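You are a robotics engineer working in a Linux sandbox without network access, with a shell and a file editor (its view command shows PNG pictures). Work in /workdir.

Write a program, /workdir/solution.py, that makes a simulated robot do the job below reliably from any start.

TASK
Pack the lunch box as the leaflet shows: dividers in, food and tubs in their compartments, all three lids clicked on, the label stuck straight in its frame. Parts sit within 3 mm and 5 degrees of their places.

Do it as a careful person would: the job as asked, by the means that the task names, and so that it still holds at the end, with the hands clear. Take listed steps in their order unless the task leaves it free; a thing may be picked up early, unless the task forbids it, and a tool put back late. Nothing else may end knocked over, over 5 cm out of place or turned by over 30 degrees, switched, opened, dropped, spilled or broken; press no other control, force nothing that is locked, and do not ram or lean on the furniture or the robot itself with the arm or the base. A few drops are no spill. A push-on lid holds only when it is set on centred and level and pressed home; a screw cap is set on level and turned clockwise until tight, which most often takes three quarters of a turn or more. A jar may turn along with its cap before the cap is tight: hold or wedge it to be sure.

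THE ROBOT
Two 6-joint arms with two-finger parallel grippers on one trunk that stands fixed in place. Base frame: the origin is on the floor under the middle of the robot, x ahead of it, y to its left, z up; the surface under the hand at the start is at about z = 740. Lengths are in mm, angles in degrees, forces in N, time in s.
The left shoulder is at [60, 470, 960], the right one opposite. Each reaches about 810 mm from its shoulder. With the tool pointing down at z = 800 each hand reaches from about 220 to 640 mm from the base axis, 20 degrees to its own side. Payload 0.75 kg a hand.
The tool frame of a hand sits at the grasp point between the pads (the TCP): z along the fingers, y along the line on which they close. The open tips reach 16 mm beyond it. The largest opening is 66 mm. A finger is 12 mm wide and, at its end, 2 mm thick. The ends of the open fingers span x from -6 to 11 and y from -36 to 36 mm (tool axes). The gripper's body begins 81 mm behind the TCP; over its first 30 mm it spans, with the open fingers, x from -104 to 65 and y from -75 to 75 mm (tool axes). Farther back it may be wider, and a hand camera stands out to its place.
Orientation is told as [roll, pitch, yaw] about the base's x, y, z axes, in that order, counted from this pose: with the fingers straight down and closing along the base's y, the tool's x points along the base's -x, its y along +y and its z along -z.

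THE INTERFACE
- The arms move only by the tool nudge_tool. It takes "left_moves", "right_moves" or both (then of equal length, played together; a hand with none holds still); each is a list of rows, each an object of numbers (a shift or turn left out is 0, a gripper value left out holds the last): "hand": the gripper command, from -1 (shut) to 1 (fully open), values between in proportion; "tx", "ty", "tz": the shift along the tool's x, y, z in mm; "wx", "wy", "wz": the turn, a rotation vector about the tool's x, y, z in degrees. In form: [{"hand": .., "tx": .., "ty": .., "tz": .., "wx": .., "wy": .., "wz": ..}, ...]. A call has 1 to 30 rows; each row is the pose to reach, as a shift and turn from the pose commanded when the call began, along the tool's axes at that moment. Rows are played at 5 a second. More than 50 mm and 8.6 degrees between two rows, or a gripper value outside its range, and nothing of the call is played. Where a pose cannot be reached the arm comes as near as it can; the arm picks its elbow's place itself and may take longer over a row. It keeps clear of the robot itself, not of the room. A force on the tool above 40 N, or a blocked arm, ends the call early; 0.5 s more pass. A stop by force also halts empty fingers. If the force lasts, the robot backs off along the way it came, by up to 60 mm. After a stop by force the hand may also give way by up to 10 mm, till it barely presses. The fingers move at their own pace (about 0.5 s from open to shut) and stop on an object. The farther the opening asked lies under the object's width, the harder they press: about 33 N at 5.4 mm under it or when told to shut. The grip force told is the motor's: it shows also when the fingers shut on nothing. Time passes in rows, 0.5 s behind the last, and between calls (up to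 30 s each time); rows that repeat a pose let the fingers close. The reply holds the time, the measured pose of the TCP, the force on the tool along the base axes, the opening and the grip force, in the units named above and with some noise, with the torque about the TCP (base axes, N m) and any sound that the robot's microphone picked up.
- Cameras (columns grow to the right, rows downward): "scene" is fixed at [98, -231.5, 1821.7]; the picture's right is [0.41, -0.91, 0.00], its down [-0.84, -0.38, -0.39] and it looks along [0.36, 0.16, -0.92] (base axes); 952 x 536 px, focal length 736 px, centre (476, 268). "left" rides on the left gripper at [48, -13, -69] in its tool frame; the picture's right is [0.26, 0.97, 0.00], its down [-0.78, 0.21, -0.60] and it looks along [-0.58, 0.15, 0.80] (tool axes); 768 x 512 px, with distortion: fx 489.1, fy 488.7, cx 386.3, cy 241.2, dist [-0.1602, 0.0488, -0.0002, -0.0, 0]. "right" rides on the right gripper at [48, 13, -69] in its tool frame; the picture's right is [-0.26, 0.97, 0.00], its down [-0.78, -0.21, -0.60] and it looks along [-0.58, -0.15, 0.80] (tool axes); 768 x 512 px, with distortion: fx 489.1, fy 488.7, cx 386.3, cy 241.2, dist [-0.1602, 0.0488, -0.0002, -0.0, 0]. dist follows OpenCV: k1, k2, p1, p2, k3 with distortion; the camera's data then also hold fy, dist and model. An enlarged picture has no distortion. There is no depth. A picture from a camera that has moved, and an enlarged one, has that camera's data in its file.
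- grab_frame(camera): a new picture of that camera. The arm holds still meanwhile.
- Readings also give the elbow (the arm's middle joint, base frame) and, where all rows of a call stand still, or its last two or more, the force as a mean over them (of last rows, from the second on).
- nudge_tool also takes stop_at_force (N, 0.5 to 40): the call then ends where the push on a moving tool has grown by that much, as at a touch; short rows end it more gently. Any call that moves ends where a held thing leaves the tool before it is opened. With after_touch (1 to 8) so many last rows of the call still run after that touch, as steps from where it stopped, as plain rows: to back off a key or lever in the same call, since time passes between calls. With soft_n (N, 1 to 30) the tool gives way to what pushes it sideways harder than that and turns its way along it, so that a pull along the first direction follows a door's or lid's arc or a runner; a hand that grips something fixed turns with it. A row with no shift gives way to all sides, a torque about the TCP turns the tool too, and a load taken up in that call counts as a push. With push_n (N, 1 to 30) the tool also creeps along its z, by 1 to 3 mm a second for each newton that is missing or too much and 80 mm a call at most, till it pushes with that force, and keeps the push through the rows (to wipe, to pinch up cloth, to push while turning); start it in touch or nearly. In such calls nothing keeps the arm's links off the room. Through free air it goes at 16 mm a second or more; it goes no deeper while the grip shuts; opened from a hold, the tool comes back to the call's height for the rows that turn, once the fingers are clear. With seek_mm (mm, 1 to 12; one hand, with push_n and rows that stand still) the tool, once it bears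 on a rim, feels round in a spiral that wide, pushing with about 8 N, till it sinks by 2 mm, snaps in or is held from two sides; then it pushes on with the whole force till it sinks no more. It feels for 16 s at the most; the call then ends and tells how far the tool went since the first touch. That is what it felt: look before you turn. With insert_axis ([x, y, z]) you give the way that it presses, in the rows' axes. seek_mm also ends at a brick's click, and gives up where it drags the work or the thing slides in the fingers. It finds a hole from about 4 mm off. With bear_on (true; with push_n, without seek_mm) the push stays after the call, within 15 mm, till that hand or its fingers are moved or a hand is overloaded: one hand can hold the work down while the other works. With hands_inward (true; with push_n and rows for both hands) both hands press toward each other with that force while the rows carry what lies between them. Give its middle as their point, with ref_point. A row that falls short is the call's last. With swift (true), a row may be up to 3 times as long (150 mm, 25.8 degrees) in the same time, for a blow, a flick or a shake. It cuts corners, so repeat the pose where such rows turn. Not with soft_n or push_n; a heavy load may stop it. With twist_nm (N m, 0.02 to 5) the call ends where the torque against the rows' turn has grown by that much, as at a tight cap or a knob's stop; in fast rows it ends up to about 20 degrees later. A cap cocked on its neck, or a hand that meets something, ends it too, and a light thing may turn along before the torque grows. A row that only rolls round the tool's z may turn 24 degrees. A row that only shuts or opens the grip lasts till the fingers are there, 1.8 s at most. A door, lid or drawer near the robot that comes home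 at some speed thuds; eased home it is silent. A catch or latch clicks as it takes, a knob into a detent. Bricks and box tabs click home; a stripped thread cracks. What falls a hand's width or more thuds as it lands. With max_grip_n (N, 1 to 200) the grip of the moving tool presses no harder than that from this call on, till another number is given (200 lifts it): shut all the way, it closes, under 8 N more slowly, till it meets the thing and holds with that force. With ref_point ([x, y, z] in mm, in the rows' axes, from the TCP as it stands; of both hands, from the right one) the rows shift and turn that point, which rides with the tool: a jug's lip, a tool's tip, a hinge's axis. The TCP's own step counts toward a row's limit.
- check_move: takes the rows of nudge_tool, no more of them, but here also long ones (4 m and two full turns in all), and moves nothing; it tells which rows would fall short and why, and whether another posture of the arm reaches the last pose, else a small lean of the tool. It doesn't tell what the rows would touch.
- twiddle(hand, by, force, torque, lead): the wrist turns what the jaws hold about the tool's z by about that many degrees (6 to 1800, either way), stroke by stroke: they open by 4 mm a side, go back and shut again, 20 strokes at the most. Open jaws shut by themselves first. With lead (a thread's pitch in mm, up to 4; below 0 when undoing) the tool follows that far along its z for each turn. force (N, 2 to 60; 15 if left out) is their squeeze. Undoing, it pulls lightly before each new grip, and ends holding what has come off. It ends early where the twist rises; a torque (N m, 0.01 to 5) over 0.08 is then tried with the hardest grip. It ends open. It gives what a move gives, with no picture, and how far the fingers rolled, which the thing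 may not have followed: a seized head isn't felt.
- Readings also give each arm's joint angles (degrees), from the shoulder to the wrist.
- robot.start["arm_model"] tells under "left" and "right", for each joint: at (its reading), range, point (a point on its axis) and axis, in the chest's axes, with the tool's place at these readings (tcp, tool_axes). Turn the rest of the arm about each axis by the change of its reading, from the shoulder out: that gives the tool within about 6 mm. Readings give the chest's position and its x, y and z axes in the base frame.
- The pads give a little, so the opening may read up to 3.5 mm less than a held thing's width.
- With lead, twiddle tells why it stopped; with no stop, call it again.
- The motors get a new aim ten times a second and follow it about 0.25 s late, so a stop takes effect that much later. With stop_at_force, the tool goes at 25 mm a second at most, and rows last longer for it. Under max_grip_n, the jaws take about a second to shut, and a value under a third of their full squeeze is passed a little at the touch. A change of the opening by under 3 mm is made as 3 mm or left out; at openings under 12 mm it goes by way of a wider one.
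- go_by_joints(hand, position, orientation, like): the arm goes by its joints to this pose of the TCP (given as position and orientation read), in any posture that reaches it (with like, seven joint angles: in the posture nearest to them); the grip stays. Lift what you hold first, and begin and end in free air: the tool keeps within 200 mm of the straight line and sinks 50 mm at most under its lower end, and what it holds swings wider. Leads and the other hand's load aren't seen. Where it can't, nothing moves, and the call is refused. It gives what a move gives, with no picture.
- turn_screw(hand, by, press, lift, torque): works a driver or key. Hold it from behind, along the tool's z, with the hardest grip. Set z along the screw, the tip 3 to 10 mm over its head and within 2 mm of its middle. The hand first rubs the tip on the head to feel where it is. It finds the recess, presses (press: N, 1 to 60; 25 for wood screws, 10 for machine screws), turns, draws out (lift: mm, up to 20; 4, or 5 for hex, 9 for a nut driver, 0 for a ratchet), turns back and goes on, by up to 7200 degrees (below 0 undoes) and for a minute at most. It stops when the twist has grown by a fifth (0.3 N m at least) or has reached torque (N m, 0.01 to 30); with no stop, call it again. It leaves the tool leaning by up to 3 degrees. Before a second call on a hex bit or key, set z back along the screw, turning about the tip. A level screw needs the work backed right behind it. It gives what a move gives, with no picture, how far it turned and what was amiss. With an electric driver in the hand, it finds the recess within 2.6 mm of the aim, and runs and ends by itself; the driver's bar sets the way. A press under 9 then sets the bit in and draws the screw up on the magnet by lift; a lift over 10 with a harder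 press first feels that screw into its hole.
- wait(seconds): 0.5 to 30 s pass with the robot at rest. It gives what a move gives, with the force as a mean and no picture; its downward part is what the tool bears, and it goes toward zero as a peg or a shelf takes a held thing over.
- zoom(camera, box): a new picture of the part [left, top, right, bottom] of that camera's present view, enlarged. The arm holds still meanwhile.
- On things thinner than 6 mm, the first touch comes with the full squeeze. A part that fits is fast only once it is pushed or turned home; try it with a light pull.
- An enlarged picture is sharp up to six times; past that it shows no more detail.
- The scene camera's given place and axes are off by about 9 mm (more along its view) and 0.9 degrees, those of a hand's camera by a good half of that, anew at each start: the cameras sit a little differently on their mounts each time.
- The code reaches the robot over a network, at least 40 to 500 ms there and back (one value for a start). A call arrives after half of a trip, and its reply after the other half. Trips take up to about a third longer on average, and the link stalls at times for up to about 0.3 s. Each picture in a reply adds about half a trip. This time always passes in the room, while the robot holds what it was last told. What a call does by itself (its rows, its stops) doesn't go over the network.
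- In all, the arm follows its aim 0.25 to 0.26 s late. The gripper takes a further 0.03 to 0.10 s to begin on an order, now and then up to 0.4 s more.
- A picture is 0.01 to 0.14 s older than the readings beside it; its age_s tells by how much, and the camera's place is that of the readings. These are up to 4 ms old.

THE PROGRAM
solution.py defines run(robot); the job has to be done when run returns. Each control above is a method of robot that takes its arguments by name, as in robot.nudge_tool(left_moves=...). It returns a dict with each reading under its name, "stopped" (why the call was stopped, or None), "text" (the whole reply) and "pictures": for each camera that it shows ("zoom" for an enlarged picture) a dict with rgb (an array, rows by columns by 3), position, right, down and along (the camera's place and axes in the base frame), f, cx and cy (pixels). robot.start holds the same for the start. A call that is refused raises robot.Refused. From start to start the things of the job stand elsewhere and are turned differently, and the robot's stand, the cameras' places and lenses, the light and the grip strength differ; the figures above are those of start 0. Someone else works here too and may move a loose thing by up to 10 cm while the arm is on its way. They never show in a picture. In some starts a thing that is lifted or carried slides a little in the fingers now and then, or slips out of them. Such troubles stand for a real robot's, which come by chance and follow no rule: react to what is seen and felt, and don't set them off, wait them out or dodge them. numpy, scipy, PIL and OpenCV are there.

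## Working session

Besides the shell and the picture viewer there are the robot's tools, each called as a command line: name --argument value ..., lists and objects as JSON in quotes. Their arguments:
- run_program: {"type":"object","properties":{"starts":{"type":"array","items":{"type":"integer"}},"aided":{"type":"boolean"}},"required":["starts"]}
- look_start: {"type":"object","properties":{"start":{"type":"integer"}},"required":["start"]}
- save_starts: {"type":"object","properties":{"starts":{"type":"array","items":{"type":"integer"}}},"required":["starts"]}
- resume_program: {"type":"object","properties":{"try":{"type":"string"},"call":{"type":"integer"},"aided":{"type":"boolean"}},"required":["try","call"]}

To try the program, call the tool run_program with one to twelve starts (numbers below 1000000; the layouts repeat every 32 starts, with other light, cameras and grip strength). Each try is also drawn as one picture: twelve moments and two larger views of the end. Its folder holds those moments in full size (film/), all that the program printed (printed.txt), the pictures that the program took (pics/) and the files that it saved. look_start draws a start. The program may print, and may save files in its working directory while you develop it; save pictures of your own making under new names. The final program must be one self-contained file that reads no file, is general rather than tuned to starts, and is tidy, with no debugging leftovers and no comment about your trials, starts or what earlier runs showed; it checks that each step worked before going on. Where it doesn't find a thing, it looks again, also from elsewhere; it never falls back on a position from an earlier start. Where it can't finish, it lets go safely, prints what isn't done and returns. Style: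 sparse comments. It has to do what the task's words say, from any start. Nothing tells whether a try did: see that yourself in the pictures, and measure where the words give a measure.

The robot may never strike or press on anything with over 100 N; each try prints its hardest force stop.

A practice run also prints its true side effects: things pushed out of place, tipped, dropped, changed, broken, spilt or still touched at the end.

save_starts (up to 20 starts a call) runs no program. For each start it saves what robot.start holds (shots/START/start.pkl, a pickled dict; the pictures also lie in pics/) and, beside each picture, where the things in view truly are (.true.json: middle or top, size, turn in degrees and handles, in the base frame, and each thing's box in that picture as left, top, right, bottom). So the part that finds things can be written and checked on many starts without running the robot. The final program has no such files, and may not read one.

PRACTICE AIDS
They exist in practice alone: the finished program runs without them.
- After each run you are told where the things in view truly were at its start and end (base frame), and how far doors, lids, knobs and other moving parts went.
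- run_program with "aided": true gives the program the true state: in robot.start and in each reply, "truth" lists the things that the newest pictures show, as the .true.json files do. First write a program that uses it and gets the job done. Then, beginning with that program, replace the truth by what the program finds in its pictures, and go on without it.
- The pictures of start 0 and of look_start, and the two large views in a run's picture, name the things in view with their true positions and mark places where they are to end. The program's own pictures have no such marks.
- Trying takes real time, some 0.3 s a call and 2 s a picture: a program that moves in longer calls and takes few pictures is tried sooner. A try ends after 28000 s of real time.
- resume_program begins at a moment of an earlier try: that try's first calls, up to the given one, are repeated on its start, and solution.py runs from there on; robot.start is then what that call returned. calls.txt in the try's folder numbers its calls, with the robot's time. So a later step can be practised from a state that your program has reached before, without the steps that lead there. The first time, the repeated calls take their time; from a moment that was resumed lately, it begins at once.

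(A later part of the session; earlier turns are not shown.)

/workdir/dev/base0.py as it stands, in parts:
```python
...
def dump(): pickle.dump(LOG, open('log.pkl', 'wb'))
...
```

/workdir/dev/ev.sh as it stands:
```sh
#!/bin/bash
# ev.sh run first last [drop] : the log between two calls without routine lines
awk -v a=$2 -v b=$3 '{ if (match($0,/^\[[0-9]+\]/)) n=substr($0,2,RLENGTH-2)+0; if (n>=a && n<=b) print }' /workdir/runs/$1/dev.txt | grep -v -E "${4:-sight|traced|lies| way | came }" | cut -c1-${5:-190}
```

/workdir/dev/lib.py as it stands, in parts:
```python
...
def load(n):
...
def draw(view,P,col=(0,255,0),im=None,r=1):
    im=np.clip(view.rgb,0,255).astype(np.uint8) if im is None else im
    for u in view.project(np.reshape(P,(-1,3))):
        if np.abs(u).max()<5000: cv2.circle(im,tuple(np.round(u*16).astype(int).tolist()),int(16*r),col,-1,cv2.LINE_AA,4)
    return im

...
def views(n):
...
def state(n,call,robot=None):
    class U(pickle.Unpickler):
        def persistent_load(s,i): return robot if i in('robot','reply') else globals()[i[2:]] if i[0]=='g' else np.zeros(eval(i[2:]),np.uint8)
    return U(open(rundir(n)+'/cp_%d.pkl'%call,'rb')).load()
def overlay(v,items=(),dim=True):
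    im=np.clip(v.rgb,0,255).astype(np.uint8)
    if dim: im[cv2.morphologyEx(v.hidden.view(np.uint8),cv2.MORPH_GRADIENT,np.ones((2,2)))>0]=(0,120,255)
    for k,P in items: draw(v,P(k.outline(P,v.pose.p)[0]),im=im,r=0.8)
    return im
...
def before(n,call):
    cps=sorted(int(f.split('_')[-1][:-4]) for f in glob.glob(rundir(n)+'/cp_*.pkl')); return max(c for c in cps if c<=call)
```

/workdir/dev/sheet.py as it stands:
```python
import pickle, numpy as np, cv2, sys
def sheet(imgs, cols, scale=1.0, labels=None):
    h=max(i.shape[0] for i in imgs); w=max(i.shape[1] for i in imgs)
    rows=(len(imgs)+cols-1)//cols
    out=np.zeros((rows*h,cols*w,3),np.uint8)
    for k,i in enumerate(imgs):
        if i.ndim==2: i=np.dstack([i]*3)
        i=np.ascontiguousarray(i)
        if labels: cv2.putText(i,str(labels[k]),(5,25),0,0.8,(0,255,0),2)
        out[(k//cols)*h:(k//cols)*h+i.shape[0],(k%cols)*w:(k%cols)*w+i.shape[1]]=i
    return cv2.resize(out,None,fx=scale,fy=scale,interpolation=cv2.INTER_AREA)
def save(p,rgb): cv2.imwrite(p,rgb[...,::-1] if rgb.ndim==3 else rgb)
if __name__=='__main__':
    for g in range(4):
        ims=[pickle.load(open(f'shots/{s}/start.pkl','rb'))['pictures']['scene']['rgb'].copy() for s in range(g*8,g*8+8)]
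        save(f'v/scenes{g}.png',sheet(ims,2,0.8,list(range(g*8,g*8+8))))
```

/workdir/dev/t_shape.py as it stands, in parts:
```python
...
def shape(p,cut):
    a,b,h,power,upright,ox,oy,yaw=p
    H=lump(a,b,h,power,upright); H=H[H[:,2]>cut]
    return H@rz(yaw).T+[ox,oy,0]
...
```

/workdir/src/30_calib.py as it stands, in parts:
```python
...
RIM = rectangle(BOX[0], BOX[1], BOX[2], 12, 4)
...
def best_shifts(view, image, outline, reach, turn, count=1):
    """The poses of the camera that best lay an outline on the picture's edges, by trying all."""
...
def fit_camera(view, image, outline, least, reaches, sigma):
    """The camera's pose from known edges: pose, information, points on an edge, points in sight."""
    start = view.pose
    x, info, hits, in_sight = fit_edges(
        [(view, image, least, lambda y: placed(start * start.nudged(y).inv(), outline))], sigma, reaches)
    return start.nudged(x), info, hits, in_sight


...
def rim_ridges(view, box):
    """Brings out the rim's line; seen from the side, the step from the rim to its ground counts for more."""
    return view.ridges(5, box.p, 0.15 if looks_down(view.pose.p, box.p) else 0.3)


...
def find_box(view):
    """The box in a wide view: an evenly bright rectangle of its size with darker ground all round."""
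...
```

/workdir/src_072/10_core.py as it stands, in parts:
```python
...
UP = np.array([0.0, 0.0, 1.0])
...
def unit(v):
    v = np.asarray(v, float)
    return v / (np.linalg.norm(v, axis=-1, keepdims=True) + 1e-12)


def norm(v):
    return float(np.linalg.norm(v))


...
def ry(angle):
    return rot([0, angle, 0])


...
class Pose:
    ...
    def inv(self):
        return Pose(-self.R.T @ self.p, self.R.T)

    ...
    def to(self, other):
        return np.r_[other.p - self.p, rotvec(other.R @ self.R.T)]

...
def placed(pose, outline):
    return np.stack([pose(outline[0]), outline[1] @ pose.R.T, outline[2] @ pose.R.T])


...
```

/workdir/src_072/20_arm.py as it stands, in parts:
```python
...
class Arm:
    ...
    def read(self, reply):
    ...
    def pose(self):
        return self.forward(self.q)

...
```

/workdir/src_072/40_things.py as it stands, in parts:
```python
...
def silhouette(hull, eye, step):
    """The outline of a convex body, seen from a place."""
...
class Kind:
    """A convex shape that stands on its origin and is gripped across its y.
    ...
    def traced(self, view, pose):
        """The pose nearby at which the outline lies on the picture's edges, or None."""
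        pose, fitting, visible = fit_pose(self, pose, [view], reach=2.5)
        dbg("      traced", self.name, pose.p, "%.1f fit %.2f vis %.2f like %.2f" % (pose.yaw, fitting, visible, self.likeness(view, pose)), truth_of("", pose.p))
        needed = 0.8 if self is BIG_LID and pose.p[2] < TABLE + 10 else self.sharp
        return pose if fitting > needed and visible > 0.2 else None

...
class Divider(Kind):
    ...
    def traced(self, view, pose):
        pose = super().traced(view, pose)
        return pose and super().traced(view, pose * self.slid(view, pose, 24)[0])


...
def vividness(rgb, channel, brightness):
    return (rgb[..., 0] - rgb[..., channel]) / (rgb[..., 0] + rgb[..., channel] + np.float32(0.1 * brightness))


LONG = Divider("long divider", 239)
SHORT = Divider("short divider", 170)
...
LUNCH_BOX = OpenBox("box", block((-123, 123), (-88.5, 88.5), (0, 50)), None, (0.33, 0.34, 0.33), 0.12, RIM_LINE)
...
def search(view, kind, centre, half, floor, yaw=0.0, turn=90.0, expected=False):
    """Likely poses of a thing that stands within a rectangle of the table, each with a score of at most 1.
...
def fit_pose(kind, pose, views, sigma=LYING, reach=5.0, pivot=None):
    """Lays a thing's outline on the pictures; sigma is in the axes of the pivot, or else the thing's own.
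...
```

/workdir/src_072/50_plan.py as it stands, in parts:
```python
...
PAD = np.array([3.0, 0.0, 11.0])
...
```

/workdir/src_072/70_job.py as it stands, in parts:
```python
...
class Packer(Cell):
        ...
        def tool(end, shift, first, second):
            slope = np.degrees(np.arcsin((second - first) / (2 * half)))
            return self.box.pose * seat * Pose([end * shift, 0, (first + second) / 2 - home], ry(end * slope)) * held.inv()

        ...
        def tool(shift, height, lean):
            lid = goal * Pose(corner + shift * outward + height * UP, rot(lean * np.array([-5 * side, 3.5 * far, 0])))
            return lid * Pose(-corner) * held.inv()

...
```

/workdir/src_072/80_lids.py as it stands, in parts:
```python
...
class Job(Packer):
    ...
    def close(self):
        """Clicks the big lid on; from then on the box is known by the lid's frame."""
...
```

```bash
cd /workdir && dev/ev.sh 072_start115 0 125 'traced|lies| way | came ' 230 | head -70; echo; cat runs/072_start262/dev.txt | head -8
```

```text
[4]    scene [-23.83  18.07   5.83  -0.21  -0.89   0.32] 282 282
[56] calibration [ 0.77  0.4   0.43 -2.06 -0.33  0.29 -0.08  1.93  1.26 -0.2  -0.67 -1.63 -1.24  6.74 -0.68  0.   -0.1   0.32 -0.2  -0.22 -1.69  1.37  0.8  -0.04 -1.84  0.08  0.12  0.27 -2.39 -1.45 -1.48 -0.06  0.1  -0.36 21.4  -8
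  0.22] [1.01 1.27 1.7  0.74 1.14 0.92 0.96 1.69 1.18 1.51 0.57 0.7  0.58 1.57 1.76 1.4 ] None [array([0.29, 0.75, 0.53, 0.1 , 0.2 , 0.34]), array([0.31, 0.73, 0.52, 0.1 , 0.22, 0.33])]
[57]    scene [-23.8   18.11   5.78  -0.21  -0.9    0.32] 282 282
[57] box [343.4   -3.67 740.  ] -89.77930894731391 [([345.0, -5.0, 765.0], 90.0, 0)] [array([1.12, 1.  , 0.88]), array([1.07, 1.  , 0.93])] [1.1  0.99 0.92]
[67] SURVEY long divider [564.09   3.91 746.  ] -90 [('long divider', array([-0.91, -0.09]))]
[67] SURVEY short divider [494.01   4.5  746.  ] -90 [('short divider', array([-0.99,  0.5 ]))]
[67] SURVEY short divider [529.1    4.31 746.  ] -90 [('short divider', array([-0.9 ,  0.31]))]
[67] SURVEY croquette [312.92 398.15 744.  ] -81 [('small croquette', array([-2.08,  1.15]))]
[67] SURVEY rib [324.25 299.43 744.  ] -82 [('glazed rib', array([-2.75,  2.43]))]
[67] SURVEY chicken bite [242.58 326.17 744.  ] 0 [('chicken bite', array([-2.42,  1.17]))]
[67] SURVEY chicken bite [250.65 259.57 744.  ] 0 [('chicken bite', array([-2.35,  0.57]))]
[67] SURVEY chicken bite [234.55 392.72 744.  ] -0 [('chicken bite', array([-2.45,  0.72]))]
[67] SURVEY rice roll [336.81 203.26 744.  ] -0 [('rice roll slice', array([-1.19,  0.26]))]
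[67] SURVEY rice roll [261.27 194.16 744.  ] -0 [('rice roll slice', array([-1.73,  0.16]))]
[67] SURVEY radish tub [518.33 464.81 740.  ] -0 [('radish tub', array([-1.67,  0.81]))]
[67] SURVEY sauce tub [438.34 284.57 740.  ] -0 [('sauce tub', array([-1.66,  1.57]))]
[67] SURVEY tub lid [519.65 186.83 740.  ] 0 [('round tub lid', array([-6.35,  3.83]))]
[67] SURVEY tub lid [689.15 313.58 740.  ] 0 [('round tub lid', array([-5.85,  3.58]))]
[67] SURVEY big lid [ 273.63 -298.91  740.  ] -90 [('lunch box label', array([-193.37,  -63.91]))]
[67] SURVEY label [ 465.93 -235.8   815.5 ] -75 [('lunch box label', array([-1.07, -0.8 ]))]
== checkpoint 67 t 184.9
[69] long divider left boxed cost 16.4 lean 30 [343.4   -3.67 744.  ] [ 32.4   64.3   41.43  29.23  55.99 108.91] [ 48.55  35.43 100.99  46.67  26.06 100.69]
[73]    mishap the long divider isn't where it was
[76]       sight box [343.35  -3.74 740.  ] -89.8 score 1 fit 1.00 vis 1.00 [([345.0, -5.0, 765.0], 90.0, 0)]
[80]    above [-0.7  -0.09 -0.19  0.01 -0.07 -0.03]
== checkpoint 80 t 257.1
[96] long divider left boxed cost 3.2 lean 10 [343.35  -3.74 744.  ] [ 37.25  50.55  63.63   8.4   56.55 -39.19] [ 54.28  40.62  83.79   9.26  46.43 -40.72]
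[99]    spot [ 0.15  0.05 -0.01]
[103]       lower [-0.14 -0.78 -1.96  0.25  0.28  0.01] [-7.5  6.   1.7]
[105]    grip [ 0.36 -0.77 -1.17  0.26  0.28 -0.08] width 1.8 force 32.6
[107]       sight box [343.41  -3.48 740.  ] -89.8 score 1 fit 0.95 vis 0.46 [([345.0, -5.0, 765.0], 90.0, 0)]
[108]    trim [ 0.06  0.01  0.1   0.   -0.02 -0.03] 39 39
[108]    pivoted 0.0 fit 0.00 vis 0.07 [([345.0, -5.0, 765.0], 90.0, 0)] [ 0. -0.  0. -0.  0. -0.]
[108]    slid 0.0 fit 0.00 gain 0.00
[114]       slot -1 [-0.06 -0.11  0.62 -0.14 -0.03 -0.01] [ 5.  -7.3 -1.5]
[115]       sight box [343.35  -3.44 740.  ] -89.8 score 1 fit 0.99 vis 0.36 [([345.0, -5.0, 765.0], 90.0, 0)]
[115]       drag True [-0.04  0.    0.  ] -0.03
[116]       slot -1 [-0.85  0.22  0.88 -0.14 -0.02  0.  ] [ 4.3 -6.8 -2.8]
[117]       sight box [343.35  -3.43 740.  ] -89.8 score 1 fit 1.00 vis 0.35 [([345.0, -5.0, 765.0], 90.0, 0)]
[117]       drag True [-0.01 -0.01  0.  ] 0.00
[118]       slot -1 [ 0.02  0.01  1.22 -0.25 -0.   -0.01] [ 3.9 -6.6 -3.5]
[119]       sight box [343.34  -3.44 740.  ] -89.8 score 1 fit 1.00 vis 0.35 [([345.0, -5.0, 765.0], 90.0, 0)]
[119]       drag True [0.01 0.01 0.  ] -0.01
[120]       slot -1 [ 0.23  0.01  0.68  0.05  0.   -0.11] [ 5.1 -6.9 -3. ]
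[121]       sight box [343.35  -3.44 740.  ] -89.8 score 1 fit 1.00 vis 0.33 [([345.0, -5.0, 765.0], 90.0, 0)]
[121]       drag True [-0.   -0.01  0.  ] 0.01
[122]       slot -1 [-0.11  0.17  0.02 -0.06 -0.07 -0.11] [ 4.4 -6.7 -2.8]
[123]       sight box [343.35  -3.44 740.  ] -89.8 score 1 fit 1.00 vis 0.31 [([345.0, -5.0, 765.0], 90.0, 0)]
[123]       drag True [0.   0.01 0.  ] -0.00
[123]    mishap the long divider doesn't meet the wall
[125]       sight box [343.41  -3.48 740.  ] -89.8 score 1 fit 0.95 vis 0.46 [([345.0, -5.0, 765.0], 90.0, 0)]

[4]    scene [13.56  0.36 -7.56 -1.01 -0.15  0.41] 202 334
[6]    scene [  6.27   5.18 -12.8   -0.87  -0.79   0.44] 207 334
[8]    scene [  5.93   5.16 -13.01  -0.87  -0.82   0.44] 206 334
[10]    scene [11.6   2.48 -9.79 -0.92 -0.34  0.44] 200 334
[12]    scene [  5.57   0.97 -10.71  -1.05  -0.83   0.39] 201 334
Traceback (most recent call last):
  File "solution.py", line 2682, in run
    _R[0] = _Log(robot); _run(_R[0])
```

```bash
cd /workdir && grep -H "pivoted" runs/0{51,55,60,72}_*/dev.txt | python3 -c "
import sys,re
import numpy as np
rows=[]
for l in sys.stdin:
    m=re.search(r'runs/(\S+)/dev.txt:\[(\d+)\]\s+pivoted (\S+) fit (\S+) vis (\S+).*\[([^\[\]]*)\]\s*$',l)
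    if m: rows.append((m[1],int(m[2]),float(m[3]),float(m[4]),float(m[5]),*map(float,m[6].split()[:3])))
A=np.array([r[2:] for r in rows]); print(len(A)); print('angle fit vis x y z pct'); print(np.percentile(A,[2,10,50,90,98],axis=0).round(2))
for r in rows:
    if abs(r[6])>0.55 or abs(r[7])>1.2 or r[3]<0.7: print(r)
" | head -70
cat > t_div.py <<'E'
exec(open('/workdir/dev/lib.py').read())
ims=[]
for n,k in (('072_start102',174),('072_start258',118),('072_start258',143),('072_start115',108)):
    ims.append(overlay(views(n)[k],dim=False))
cv2.imwrite('v/a.png',np.vstack([np.hstack(ims[:2]),np.hstack(ims[2:])])[...,::-1])
E
python3 t_div.py
```

```text
162
angle fit vis x y z pct
[[-5.49  0.    0.06 -0.03 -1.11 -2.6 ]
 [-2.    0.71  0.07  0.   -0.87 -1.8 ]
 [-0.2   0.96  0.1   0.    0.02  0.08]
 [ 1.    1.    0.12 -0.    0.22  0.42]
 [ 9.32  1.    0.23  0.05  0.39  0.93]]
('055_start40', 139, 0.1, 0.45, 0.12, -0.0, 0.16, 0.43)
('055_start78', 80, 0.0, 1.0, 0.08, 0.0, -0.46, 1.34)
('055_start78', 148, -0.1, 0.43, 0.13, 0.0, 0.18, 0.86)
('060_start104', 112, -0.3, 0.6, 0.09, 0.0, 0.13, 0.28)
('060_start104', 149, 0.7, 0.53, 0.08, 0.0, 0.02, -0.06)
('060_start110', 113, 0.0, 0.37, 0.11, 0.0, 0.05, 0.06)
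('060_start110', 146, 0.4, 0.39, 0.1, -0.0, 0.01, 0.06)
('072_start102', 174, -5.6, 0.95, 0.1, -0.02, -1.12, -1.8)
('072_start102', 188, 1.2, 0.95, 0.1, -0.03, -1.1, -1.72)
('072_start102', 192, 0.1, 0.95, 0.1, -0.03, -1.12, -1.81)
('072_start102', 203, 3.3, 0.78, 0.12, -0.01, -0.81, -1.38)
('072_start102', 207, 7.6, 0.95, 0.1, 0.0, -1.05, -1.92)
('072_start102', 223, 6.1, 0.95, 0.1, -0.0, -1.05, -2.07)
('072_start102', 227, 10.2, 1.0, 0.09, -0.01, -0.98, -2.28)
('072_start102', 243, -3.2, 0.82, 0.11, -0.03, -0.89, -1.68)
('072_start102', 247, -2.7, 0.95, 0.1, -0.0, -0.82, -1.93)
('072_start102', 261, 9.8, 1.0, 0.09, -0.02, -1.04, -2.64)
('072_start102', 265, 12.3, 1.0, 0.09, 0.03, -0.94, -2.76)
('072_start102', 285, -5.1, 0.89, 0.1, -0.0, -0.95, -2.46)
('072_start115', 108, 0.0, 0.0, 0.07, 0.0, -0.0, 0.0)
('072_start115', 126, -0.0, 0.0, 0.07, 0.0, 0.0, -0.0)
('072_start115', 145, -0.0, 0.0, 0.07, -0.0, 0.0, 0.0)
('072_start115', 162, -0.0, 0.0, 0.07, -0.0, 0.0, 0.0)
('072_start115', 179, -0.0, 0.0, 0.07, 0.0, 0.0, 0.0)
('072_start115', 197, -0.0, 0.0, 0.07, 0.0, 0.0, -0.0)
('072_start200', 129, -0.9, 0.56, 0.09, 0.0, 0.08, -0.03)
('072_start258', 118, 17.3, 0.71, 0.1, -0.04, -0.86, -2.37)
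('072_start258', 139, 0.4, 1.0, 0.1, 0.02, -1.11, -3.02)
('072_start258', 143, 2.4, 0.61, 0.11, 0.0, -1.11, -3.28)
('072_start258', 155, -15.5, 1.0, 0.09, 0.01, -0.87, -1.96)
('072_start258', 159, -21.6, 0.76, 0.1, 0.0, -0.9, -1.88)
('072_start258', 173, 0.7, 1.0, 0.09, 0.0, -0.87, -1.77)
('072_start258', 177, 1.0, 1.0, 0.09, 0.0, -0.88, -1.9)
('072_start258', 192, -0.7, 1.0, 0.1, 0.0, -0.87, -1.75)
('072_start258', 196, 1.0, 1.0, 0.09, 0.0, -0.88, -1.9)
('072_start258', 211, 0.7, 1.0, 0.09, -0.0, -0.87, -1.79)
('072_start258', 215, 0.2, 1.0, 0.09, 0.0, -0.86, -1.82)
('072_start258', 235, -3.1, 1.0, 0.09, 0.0, -0.85, -1.6)
('072_start296', 131, -1.4, 0.67, 0.12, -0.0, -0.07, 0.0)
```

View /workdir/v/a.png

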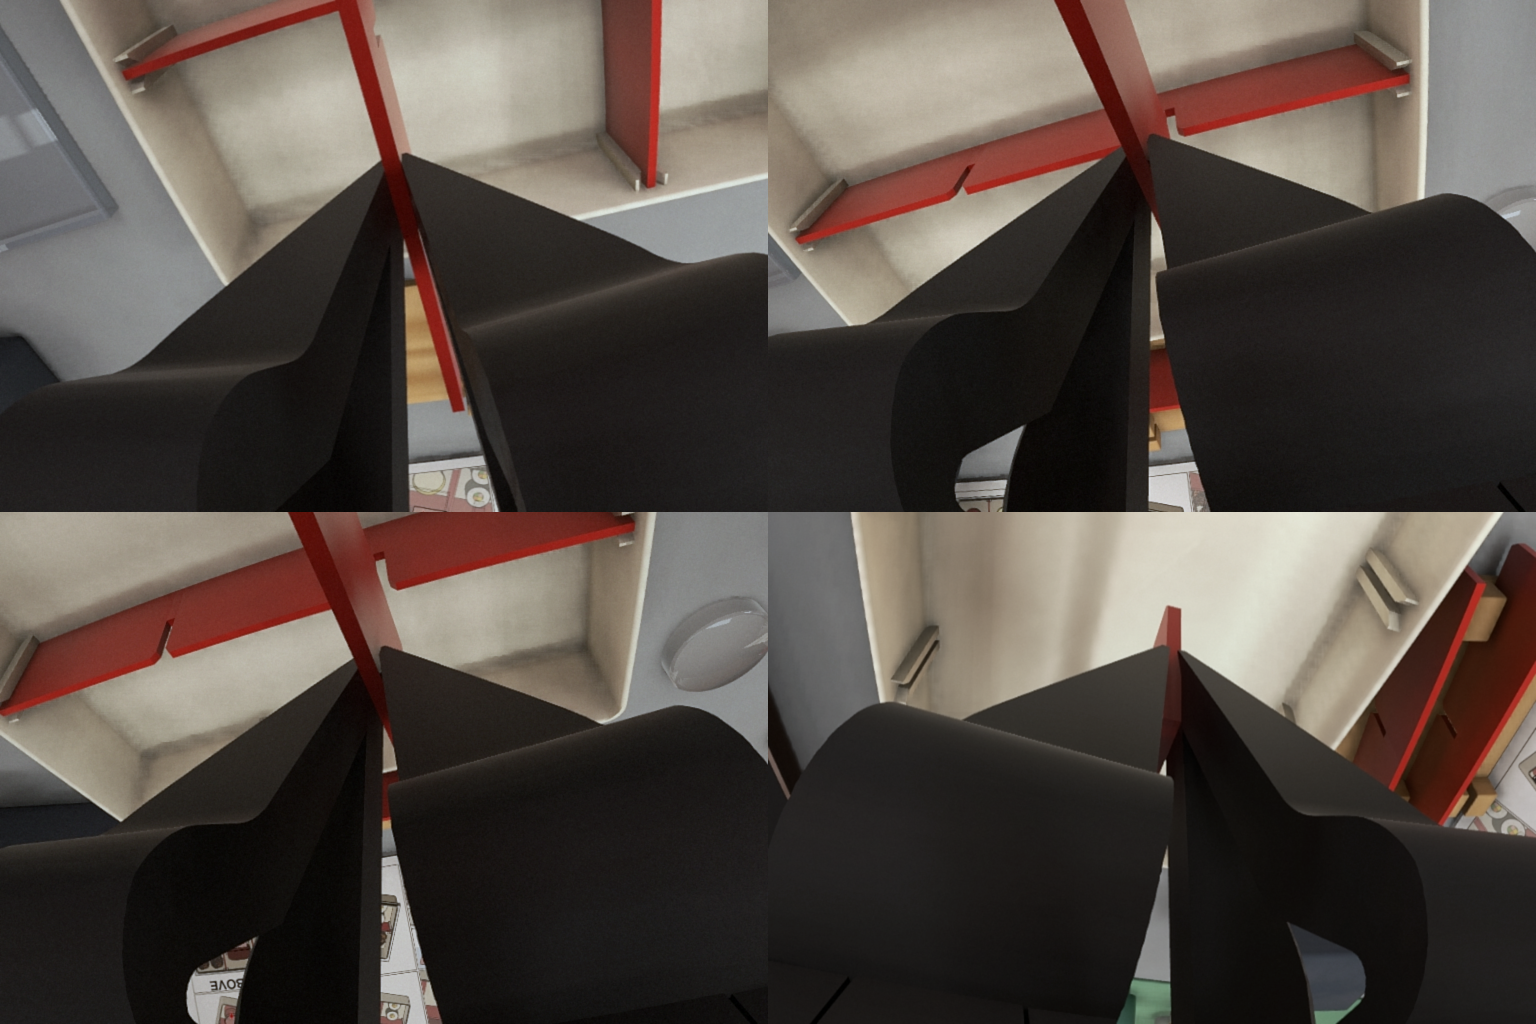

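```bash
cd /workdir && cat > t_piv.py <<'E'
exec(open('/workdir/dev/lib.py').read())
import re
cases=[]
for d in sorted(glob.glob('runs/0[567]*_start*')):
    n=os.path.basename(d)
    if n[:3] not in('051','055','060','072','069'): continue
    ks=[int(k) for k in re.findall(r'\[(\d+)\]\s+pivoted',open(d+'/dev.txt').read())]
    if not ks: continue
    V=views(n)
    for k in ks:
        v=V[k]; side=v.name[:5].replace('leftl','left')
        try: c=state(n,before(n,k))
        except Exception as e: print(n,e); break
        arm=getattr(c,side); tool=v.pose*arm.mount.inv(); pad=tool(PAD)
        ts=[t for t in v.truth if 'divider' in t['name']]
        ts=[t for t in ts if abs(tool.inv()(t['centre'])[1])<8 and abs(t['centre'][2]-pad[2])<40]
        if not ts: continue
        t=min(ts,key=lambda t:abs(tool.inv()(t['centre'])[1]))
        kind=LONG if 'long' in t['name'] else SHORT
        X=unit(np.cross(tool.R[:,1],UP)); Y=tool.R[:,1]; Z=np.cross(X,Y); 
        if Z[2]<0: X,Z=-X,-Z
        R=np.column_stack([X,Y,Z]); x=(t['centre']-pad)@X
        held=tool.inv()*Pose(pad+X*x-Z*28,R)
        pic=L=None
        cases.append((n,k,'LONG' if kind is LONG else 'SHORT',held.p,held.R,tool.p,tool.R,t['tilt'],t['centre'][2]-20+28-pad[2]))
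pickle.dump(cases,open('/tmp/piv.pkl','wb')); print(len(cases))
E
python3 t_piv.py
cat > t_piv2.py <<'E'
exec(open('/workdir/dev/lib.py').read())
cases=pickle.load(open('/tmp/piv.pkl','rb'))
class Edge(Kind):
    def image(self,rgb,b): return vividness(rgb,1,b)/0.3
    def outline(self,pose,eye): return silhouette(self.hull,pose.inv()(eye),1.5)
E_={'LONG':Edge('l',LONG.hull),'SHORT':Edge('s',SHORT.hull)}
last=None; out=[]
for n,k,kn,hp,hR,tp,tR,tilt,dz in cases:
    if n!=last: V=views(n); last=n
    v=V[k]; held,tool=Pose(hp,hR),Pose(tp,tR); row=[]
    for kind,sig in ((globals()[kn],[1.5,0.2,8,0.15,8,0.15]),(E_[kn],[1.5,0.2,8,0.15,8,0.15]),(E_[kn],[1.5,0.5,8,0.3,8,0.15])):
        fits=[fit_pose(kind,tool*Pose(PAD,ry(a))*Pose(-PAD)*held*Pose([0,0,z]),[v],sig,3.0,tool*Pose(PAD)) for a in (0,-8,8,-16,16) for z in (0,-9)]
        ang=lambda P:held.to(tool.inv()*P)[4]
        P,f,vis=max(fits,key=lambda f:f[1]*f[2]-0.0003*abs(ang(f[0])))
        p=(tool.inv()*P).inv()(PAD)
        row+=[ang(P),28-p[2],p[1],f]
    out.append((n,k,tilt,dz,row))
    print(n[:3],n[9:],k,'tilt',tilt,'dz %.1f'%dz,' | '.join('%5.1f %5.1f %5.2f %.2f'%tuple(row[i:i+4]) for i in (0,4,8)),flush=True)
pickle.dump(out,open('/tmp/piv2.pkl','wb'))
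E
time python3 t_piv2.py > /tmp/piv2.txt; python3 - <<'E'
import pickle,numpy as np
o=pickle.load(open('/tmp/piv2.pkl','rb'))
A=np.array([r[4] for r in o if r[2]<=1 and abs(r[3])<3.5]); print(len(A)); np.set_printoptions(precision=2,suppress=True,linewidth=200); print(np.percentile(A,[0,2,10,50,90,98,100],axis=0))
E
grep -E "^072 (102|258)" /tmp/piv2.txt
```

```text
162
121
[[ -2.14  -7.01  -0.03   0.41  -2.35  -4.88  -0.06   0.28  -3.8  -13.03  -0.59   0.29]
 [ -1.9   -3.74  -0.01   0.46  -1.95  -3.37  -0.02   0.29  -2.05  -7.21  -0.34   0.3 ]
 [ -1.38  -1.31  -0.     0.77  -1.3   -1.79  -0.01   0.38  -1.23  -2.73  -0.05   0.38]
 [ -0.4    0.6    0.02   0.96  -0.06   0.27   0.01   0.49  -0.12  -0.15   0.12   0.49]
 [  0.37   2.64   0.06   1.     0.79   2.68   0.04   0.64   0.69   2.13   0.22   0.64]
 [  1.1    4.01   0.08   1.     1.29   3.95   0.35   0.77   1.6    4.31   1.     0.85]
 [  1.7    4.44   0.24   1.     1.62   5.13   0.9    1.     1.82   4.78   1.31   1.  ]]
072 102 82 tilt 1 dz 0.5  -1.2   0.0 -0.01 0.93 |  -0.8  -0.3 -0.00 0.68 |  -0.7  -1.7  0.19 0.67
072 102 129 tilt 0 dz 0.5  -1.2  -0.6 -0.01 1.00 |  -1.1  -0.9 -0.00 0.65 |  -1.4  -2.2  0.18 0.66
072 102 174 tilt 5 dz -12.1  -6.1 -11.1 -0.07 1.00 |  -5.2 -12.2 -0.02 0.56 |  -3.5 -12.2 -0.10 0.51
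072 102 188 tilt 0 dz -9.5  -0.8 -10.2 -0.09 0.88 |   0.2 -10.3 -0.01 0.42 |  -0.2 -10.0 -0.03 0.38
072 102 192 tilt 1 dz -9.2  -0.4 -11.0 -0.07 1.00 |   0.5 -11.9 -0.06 0.50 |   1.7 -12.0 -0.10 0.50
072 102 203 tilt 11 dz -4.7   9.8 -10.6 -0.02 1.00 |  10.7 -11.0 -0.05 0.49 |  10.7 -12.3  0.14 0.48
072 102 207 tilt 11 dz -5.1   7.6  -9.9 -0.06 0.95 |   9.7 -11.3 -0.05 0.49 |  10.4 -11.4 -0.07 0.49
072 102 223 tilt 8 dz -4.9   6.7  -9.8 -0.05 1.00 |   9.0 -11.0 -0.05 0.47 |   9.8 -11.3 -0.06 0.49
072 102 227 tilt 10 dz -4.5  13.7 -10.1 -0.01 1.00 |  13.7 -10.6 -0.04 0.50 |  13.3 -10.6 -0.04 0.50
072 102 243 tilt 0 dz -8.8   1.9 -10.2 -0.02 1.00 |   3.2 -10.6 -0.05 0.35 |   3.3  -9.4 -0.25 0.35
072 102 247 tilt 1 dz -8.5   2.7  -9.6 -0.01 1.00 |   2.8 -10.1 -0.04 0.50 |   4.4 -10.6 -0.04 0.51
072 102 261 tilt 10 dz -4.7  13.1  -9.9 -0.01 0.96 |  14.1 -11.0 -0.01 0.45 |  13.6 -10.1 -0.11 0.44
072 102 265 tilt 15 dz -2.2  17.5  -9.9  0.00 1.00 |  17.4 -10.5  0.02 0.49 |  17.9 -12.2  0.40 0.51
072 102 285 tilt 6 dz -10.8  -3.0  -9.4 -0.01 0.95 |  -2.5 -10.3  0.02 0.47 |  -1.9 -10.9  0.10 0.48
072 258 86 tilt 1 dz 0.5  -0.7   1.2  0.03 1.00 |  -0.2   0.6  0.00 0.49 |  -0.2   0.5  0.01 0.49
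072 258 118 tilt 20 dz -16.8  22.0  -8.2  0.01 0.74 |  21.8  -8.5 -0.08 0.47 |  21.6  -7.1 -0.45 0.53
072 258 139 tilt 0 dz -8.5   1.0  -7.9 -0.01 1.00 |   1.5  -8.4  0.00 0.44 |   1.5  -8.4  0.01 0.44
072 258 143 tilt 1 dz -8.9   3.2  -7.8  0.03 0.58 |   4.2  -8.5 -0.10 0.32 |   4.3  -7.4 -0.40 0.30
072 258 155 tilt 16 dz 0.2 -14.1  -7.0  0.02 1.00 | -14.1  -7.4  0.01 0.44 | -14.1  -7.5  0.03 0.44
072 258 159 tilt 23 dz 4.0 -20.0  -7.4  0.02 0.83 | -19.9  -7.8  0.00 0.29 | -19.8  -7.9  0.02 0.26
072 258 173 tilt 1 dz -7.2   1.7  -7.0  0.01 1.00 |   2.5  -7.1 -0.02 0.50 |   2.3  -7.5  0.03 0.50
072 258 177 tilt 1 dz -7.6   1.0  -6.7  0.02 1.00 |   2.2  -7.4  0.01 0.49 |   2.2  -7.6  0.03 0.49
072 258 192 tilt 1 dz -7.2   0.4  -6.7 -0.02 1.00 |   1.4  -7.4  0.01 0.50 |   1.4  -7.6  0.03 0.50
072 258 196 tilt 1 dz -7.3   0.5  -6.5 -0.01 1.00 |   1.7  -7.4  0.01 0.49 |   2.0  -7.6  0.03 0.49
072 258 211 tilt 1 dz -7.3   1.9  -7.0  0.01 1.00 |   2.4  -7.4  0.01 0.49 |   2.4  -7.5  0.03 0.49
072 258 215 tilt 1 dz -7.8   0.4  -6.7  0.02 1.00 |   0.6  -7.1  0.01 0.49 |   0.6  -7.3  0.04 0.49
072 258 235 tilt 1 dz -7.4  -0.8  -7.0  0.00 1.00 |   0.1  -7.4  0.01 0.49 |   0.1  -7.5  0.03 0.49
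real	1m45.416s
user	1m38.342s
sys	0m0.572s
```

```bash
cd /workdir && dev/ev.sh 072_start115 67 99 ' way | came |SURVEY' 200 | head -50; python3 - <<'E'
exec(open('/workdir/dev/lib.py').read())
V=views('072_start115'); ks=[k for k in V if 66<k<100]; print([(k,V[k].name) for k in ks])
ims=[cv2.resize(overlay(V[k]),(512,340)) for k in ks if 'zoom' not in V[k].name or k>90][:9]
while len(ims)%3: ims.append(ims[0]*0)
cv2.imwrite('v/a.png',np.vstack([np.hstack(ims[i:i+3]) for i in range(0,len(ims),3)])[...,::-1])
E
```

```text
[67]       traced label [ 465.93 -235.8   815.5 ] -74.6 fit 0.97 vis 0.57 like 0.69 [([467.0, -235.0, 815.0], -75.0, 0)]
[67]       traced big lid [ 273.63 -298.91  740.  ] -90.5 fit 1.00 vis 1.00 like 1.00 [([467.0, -235.0, 815.0], -75.0, 0)]
== checkpoint 67 t 184.9
[69]       traced long divider [564.05   3.89 746.  ] -90.4 fit 0.95 vis 1.00 like 0.71 [([565.0, 4.0, 766.0], -90.0, 0)]
[69]       traced long divider [564.05   3.89 746.  ] -90.4 fit 0.95 vis 1.00 like 0.71 [([565.0, 4.0, 766.0], -90.0, 0)]
[69]       traced short divider [493.92   4.48 746.  ] -90.4 fit 0.99 vis 1.00 like 0.93 [([495.0, 4.0, 766.0], -90.0, 0)]
[69]       traced short divider [493.92   4.48 746.  ] -90.4 fit 0.99 vis 1.00 like 0.93 [([495.0, 4.0, 766.0], -90.0, 0)]
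[69]       traced short divider [528.96   4.26 746.  ] -90.3 fit 0.99 vis 1.00 like 0.69 [([530.0, 4.0, 766.0], -90.0, 0)]
[69]       traced short divider [528.96   4.26 746.  ] -90.3 fit 0.99 vis 1.00 like 0.69 [([530.0, 4.0, 766.0], -90.0, 0)]
[69] long divider left boxed cost 16.4 lean 30 [343.4   -3.67 744.  ] [ 32.4   64.3   41.43  29.23  55.99 108.91] [ 48.55  35.43 100.99  46.67  26.06 100.69]
[73]    mishap the long divider isn't where it was
[76]       sight box [343.35  -3.74 740.  ] -89.8 score 1 fit 1.00 vis 1.00 [([345.0, -5.0, 765.0], 90.0, 0)]
[80]    above [-0.7  -0.09 -0.19  0.01 -0.07 -0.03]
== checkpoint 80 t 257.1
[84]       traced long divider [510.9   72.87 746.  ] -72.7 fit 0.68 vis 0.84 like 0.85 [([537.0, -7.0, 766.0], -73.0, 0)]
[84]       traced long divider [510.9   72.86 746.  ] -72.7 fit 0.68 vis 0.84 like 0.85 [([537.0, -7.0, 766.0], -73.0, 0)]
[88]       traced long divider [510.71  72.86 746.  ] -72.8 fit 0.64 vis 1.00 like 0.76 [([537.0, -7.0, 766.0], -73.0, 0)]
[88]       traced long divider [512.7   66.41 746.  ] -72.8 fit 0.65 vis 1.00 like 0.75 [([537.0, -7.0, 766.0], -73.0, 0)]
[92]       traced short divider [467.82 -25.42 746.  ] -72.7 fit 0.95 vis 1.00 like 0.77 [([470.0, -26.0, 766.0], -73.0, 0)]
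[92]       traced short divider [467.82 -25.42 746.  ] -72.7 fit 0.95 vis 1.00 like 0.77 [([470.0, -26.0, 766.0], -73.0, 0)]
[96]       traced short divider [501.79 -15.82 746.  ] -72.6 fit 0.99 vis 1.00 like 0.89 [([504.0, -17.0, 766.0], -73.0, 0)]
[96]       traced short divider [501.79 -15.83 746.  ] -72.6 fit 0.99 vis 1.00 like 0.89 [([504.0, -17.0, 766.0], -73.0, 0)]
[96] long divider left boxed cost 3.2 lean 10 [343.35  -3.74 744.  ] [ 37.25  50.55  63.63   8.4   56.55 -39.19] [ 54.28  40.62  83.79   9.26  46.43 -40.72]
[99]    spot [ 0.15  0.05 -0.01]
[(67, 'zoomscene'), (69, 'zoomscene'), (73, 'leftleft'), (76, 'zoomscene'), (79, 'rightright'), (83, 'leftleft'), (87, 'leftleft'), (91, 'leftleft'), (95, 'leftleft'), (99, 'leftleft')]
```

View /workdir/v/a.png

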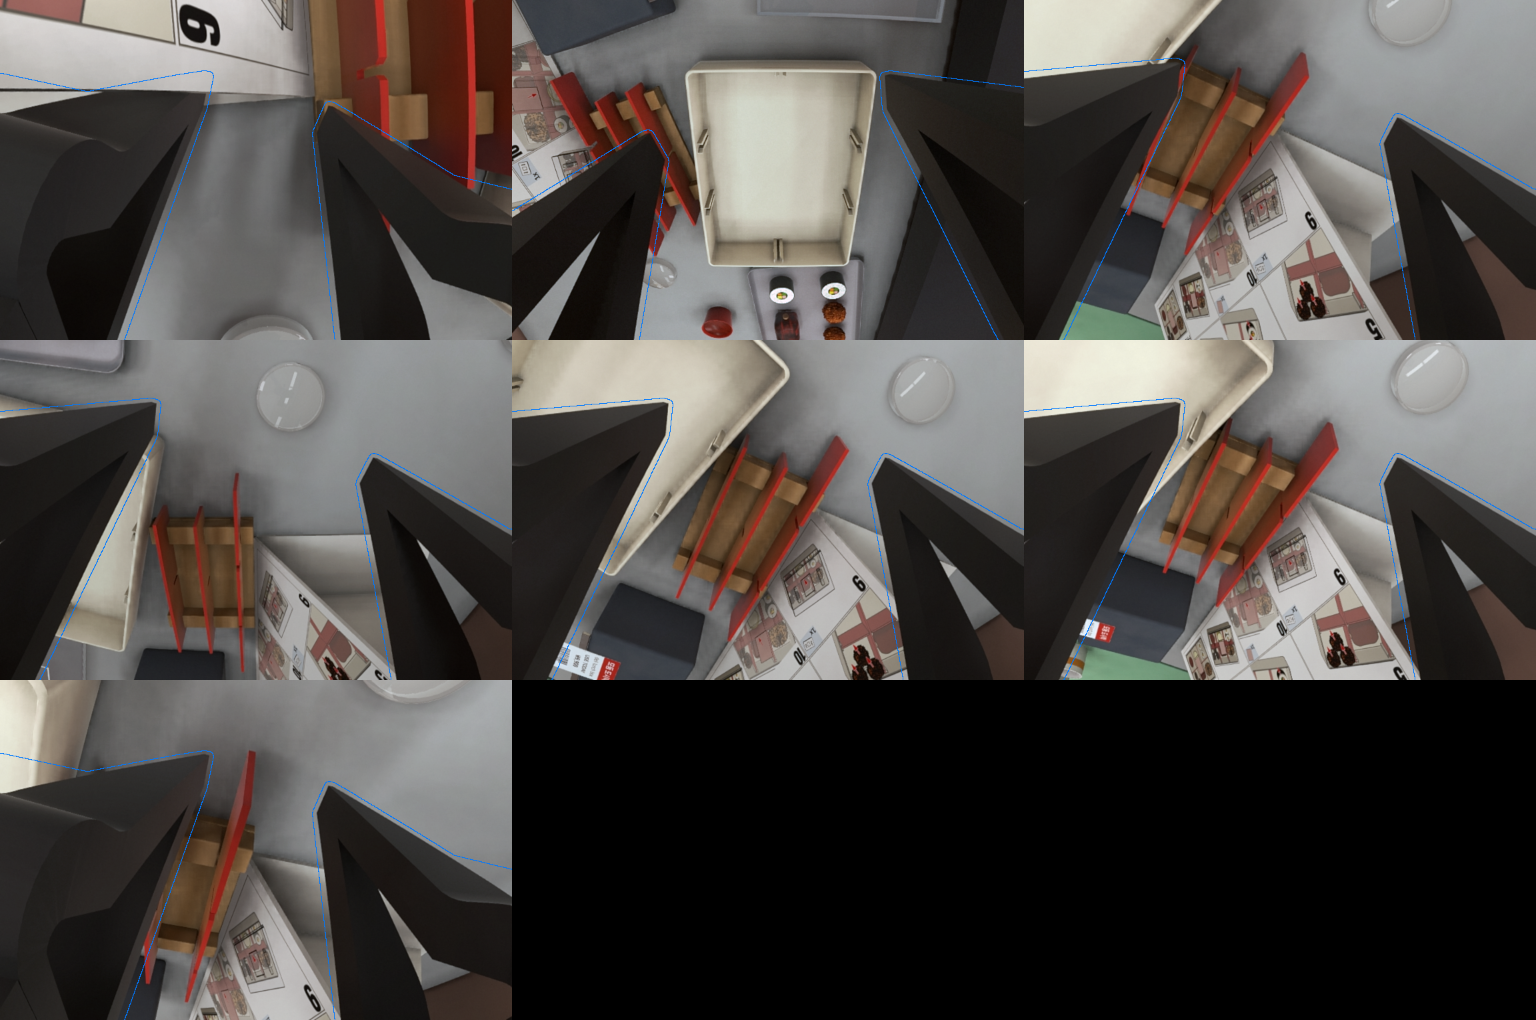

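```bash
cd /workdir && cat runs/0{51,55,60,69,72}_*/dev.txt | grep -E "traced (long|short) divider" | python3 -c "
import sys,re
import numpy as np
rows=[]
for l in sys.stdin:
    m=re.search(r'traced (\w+) divider \[([^\]]*)\] (\S+) fit (\S+) vis (\S+).*\[\(\[([^\]]*)\]',l)
    if m:
        p=np.array(m[2].split(),float); t=np.array(m[6].split(','),float)
        rows.append((m[1]=='long',float(m[4]),float(m[5]),np.linalg.norm((p-t)[:2])))
A=np.array(rows); ok=A[:,3]<8
print(ok.sum(),np.sort(A[ok,1])[:40]); print(A[~ok][np.argsort(-A[~ok,1])][:24].round(2).tolist())
"
cat > t_div2.py <<'E'
exec(open('/workdir/dev/lib.py').read())
import time
V=views('072_start115')
for k,c in ((83,(564,4)),(87,(511,73))):
    v=V[k]; C=search(v,LONG,np.array(c),91 if k==83 else 14,746,-90 if k==83 else -73,90 if k==83 else 4)
    print([(round(s,2),p.p[:2].round(),round(p.yaw)) for s,p in C[:6]])
    t=time.time(); P=Kind.traced(LONG,v,C[0][1]); 
    print([(x,round(fit_pose(LONG,P*Pose([x,0,0]),[v],[2,1.5,0.01,0.01,0.01,0.7],2.5)[1],2)) for x in range(-24,121,8)],time.time()-t)
E
python3 t_div2.py
```

```text
817 [0.31 0.37 0.43 0.47 0.51 0.65 0.66 0.82 0.82 0.83 0.84 0.84 0.84 0.84
 0.85 0.86 0.86 0.86 0.86 0.86 0.87 0.87 0.87 0.87 0.87 0.88 0.89 0.89
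 0.89 0.89 0.9  0.9  0.91 0.91 0.91 0.91 0.91 0.91 0.91 0.91]
[[0.0, 1.0, 1.0, 8.07], [0.0, 1.0, 1.0, 8.07], [0.0, 1.0, 1.0, 8.11], [0.0, 1.0, 1.0, 8.11], [0.0, 1.0, 1.0, 8.54], [0.0, 1.0, 1.0, 8.54], [0.0, 1.0, 1.0, 8.05], [0.0, 1.0, 1.0, 8.05], [0.0, 1.0, 1.0, 8.11], [0.0, 1.0, 1.0, 8.11], [0.0, 1.0, 1.0, 9.94], [0.0, 1.0, 1.0, 9.94], [0.0, 1.0, 1.0, 10.11], [0.0, 1.0, 1.0, 10.11], [1.0, 0.99, 1.0, 10.29], [1.0, 0.99, 1.0, 10.29], [0.0, 0.99, 1.0, 10.22], [0.0, 0.99, 1.0, 10.22], [0.0, 0.99, 1.0, 10.07], [0.0, 0.99, 1.0, 10.07], [1.0, 0.98, 1.0, 10.45], [1.0, 0.98, 1.0, 10.45], [0.0, 0.98, 1.0, 9.4], [0.0, 0.98, 1.0, 9.4]]
[(np.float64(0.66), array([534.,  -6.]), -73), (np.float64(0.48), array([491.,  16.]), -72), (np.float64(0.42), array([510.,  73.]), -73), (np.float64(0.39), array([512., -50.]), -73), (np.float64(0.37), array([520.,  44.]), -73), (np.float64(0.35), array([506., -32.]), -72)]
      traced long divider [535.46  -6.22 746.  ] -72.7 fit 0.97 vis 1.00 like 0.90 
[(-24, 0.75), (-16, 0.79), (-8, 0.89), (0, 0.97), (8, 0.89), (16, 0.78), (24, 0.76), (32, 0.72), (40, 0.69), (48, 0.67), (56, 0.63), (64, 0.61), (72, 0.58), (80, 0.56), (88, 0.54), (96, 0.51), (104, 0.47), (112, 0.45), (120, 0.42)] 0.33127880096435547
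[(np.float64(0.25), array([512.,  74.]), -74), (np.float64(0.03), array([526.,  74.]), -75)]
      traced long divider [510.71  72.86 746.  ] -72.8 fit 0.64 vis 1.00 like 0.76 
[(-24, 0.53), (-16, 0.56), (-8, 0.59), (0, 0.64), (8, 0.64), (16, 0.67), (24, 0.7), (32, 0.73), (40, 0.76), (48, 0.77), (56, 0.79), (64, 0.83), (72, 0.85), (80, 0.96), (88, 0.96), (96, 0.93), (104, 0.83), (112, 0.82), (120, 0.83)] 0.30001330375671387
```

```bash
cd /workdir && cat > t_rim3.py <<'E'
exec(open('/workdir/dev/lib.py').read())
n='072_start262'; V=views(n); print([(k,V[k].name) for k in V])
w=V[3]; box=find_box(w); print(box.p,box.yaw,w.pose.p)
v=V[4]; close=rim_ridges(v,box); rim=placed(box,LUNCH_BOX.outline(box,v.pose.p)); ims=[]
for g in best_shifts(close,close.grey,rim,48,3.0,4):
    close.pose=g; pose,_,hits,ins=fit_camera(close,close.grey,rim,0.01,(12,6,3,2,2),[9,9,16,0.5,0.5,0.7]); print(v.pose.to(g),v.pose.to(pose),hits,ins)
    if not ims:
        im=overlay(v); u=copy.copy(v); u.pose=pose; draw(u,rim[0],im=im,r=0.8); ims.append(im)
im=overlay(w); draw(w,box(RIM[0]),im=im,r=0.6); ims.append(im)
cv2.imwrite('v/a.png',np.vstack([cv2.resize(i,(952,int(i.shape[0]*952/i.shape[1]))) for i in ims])[...,::-1])
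E
python3 t_rim3.py
```

```text
[(3, 'scenescene'), (4, 'zoomscene'), (5, 'scenescene'), (6, 'zoomscene'), (7, 'scenescene'), (8, 'zoomscene'), (9, 'scenescene'), (10, 'zoomscene'), (11, 'scenescene'), (12, 'zoomscene')]
[ 346. -169.  740.] -87.0 [ 206.9 -936.3 1492.2]
[ 0.    0.    0.    0.29 -1.47  0.86] [ 10.67 -10.51  49.81  -1.07   0.08   0.4 ] 194 334
[ 1.2   2.99 -3.14 -1.65 -1.22  0.35] [ -1.82   2.44 -15.98  -0.93  -1.49   0.41] 201 334
[-1.2  -2.99  3.14  0.42 -1.52  0.86] [ 14.04 -19.66  39.96  -0.3    0.24   0.5 ] 194 334
[ 1.2   2.99 -3.14 -1.23 -0.12 -0.59] [13.56  0.36 -7.56 -1.01 -0.15  0.41] 202 334
```

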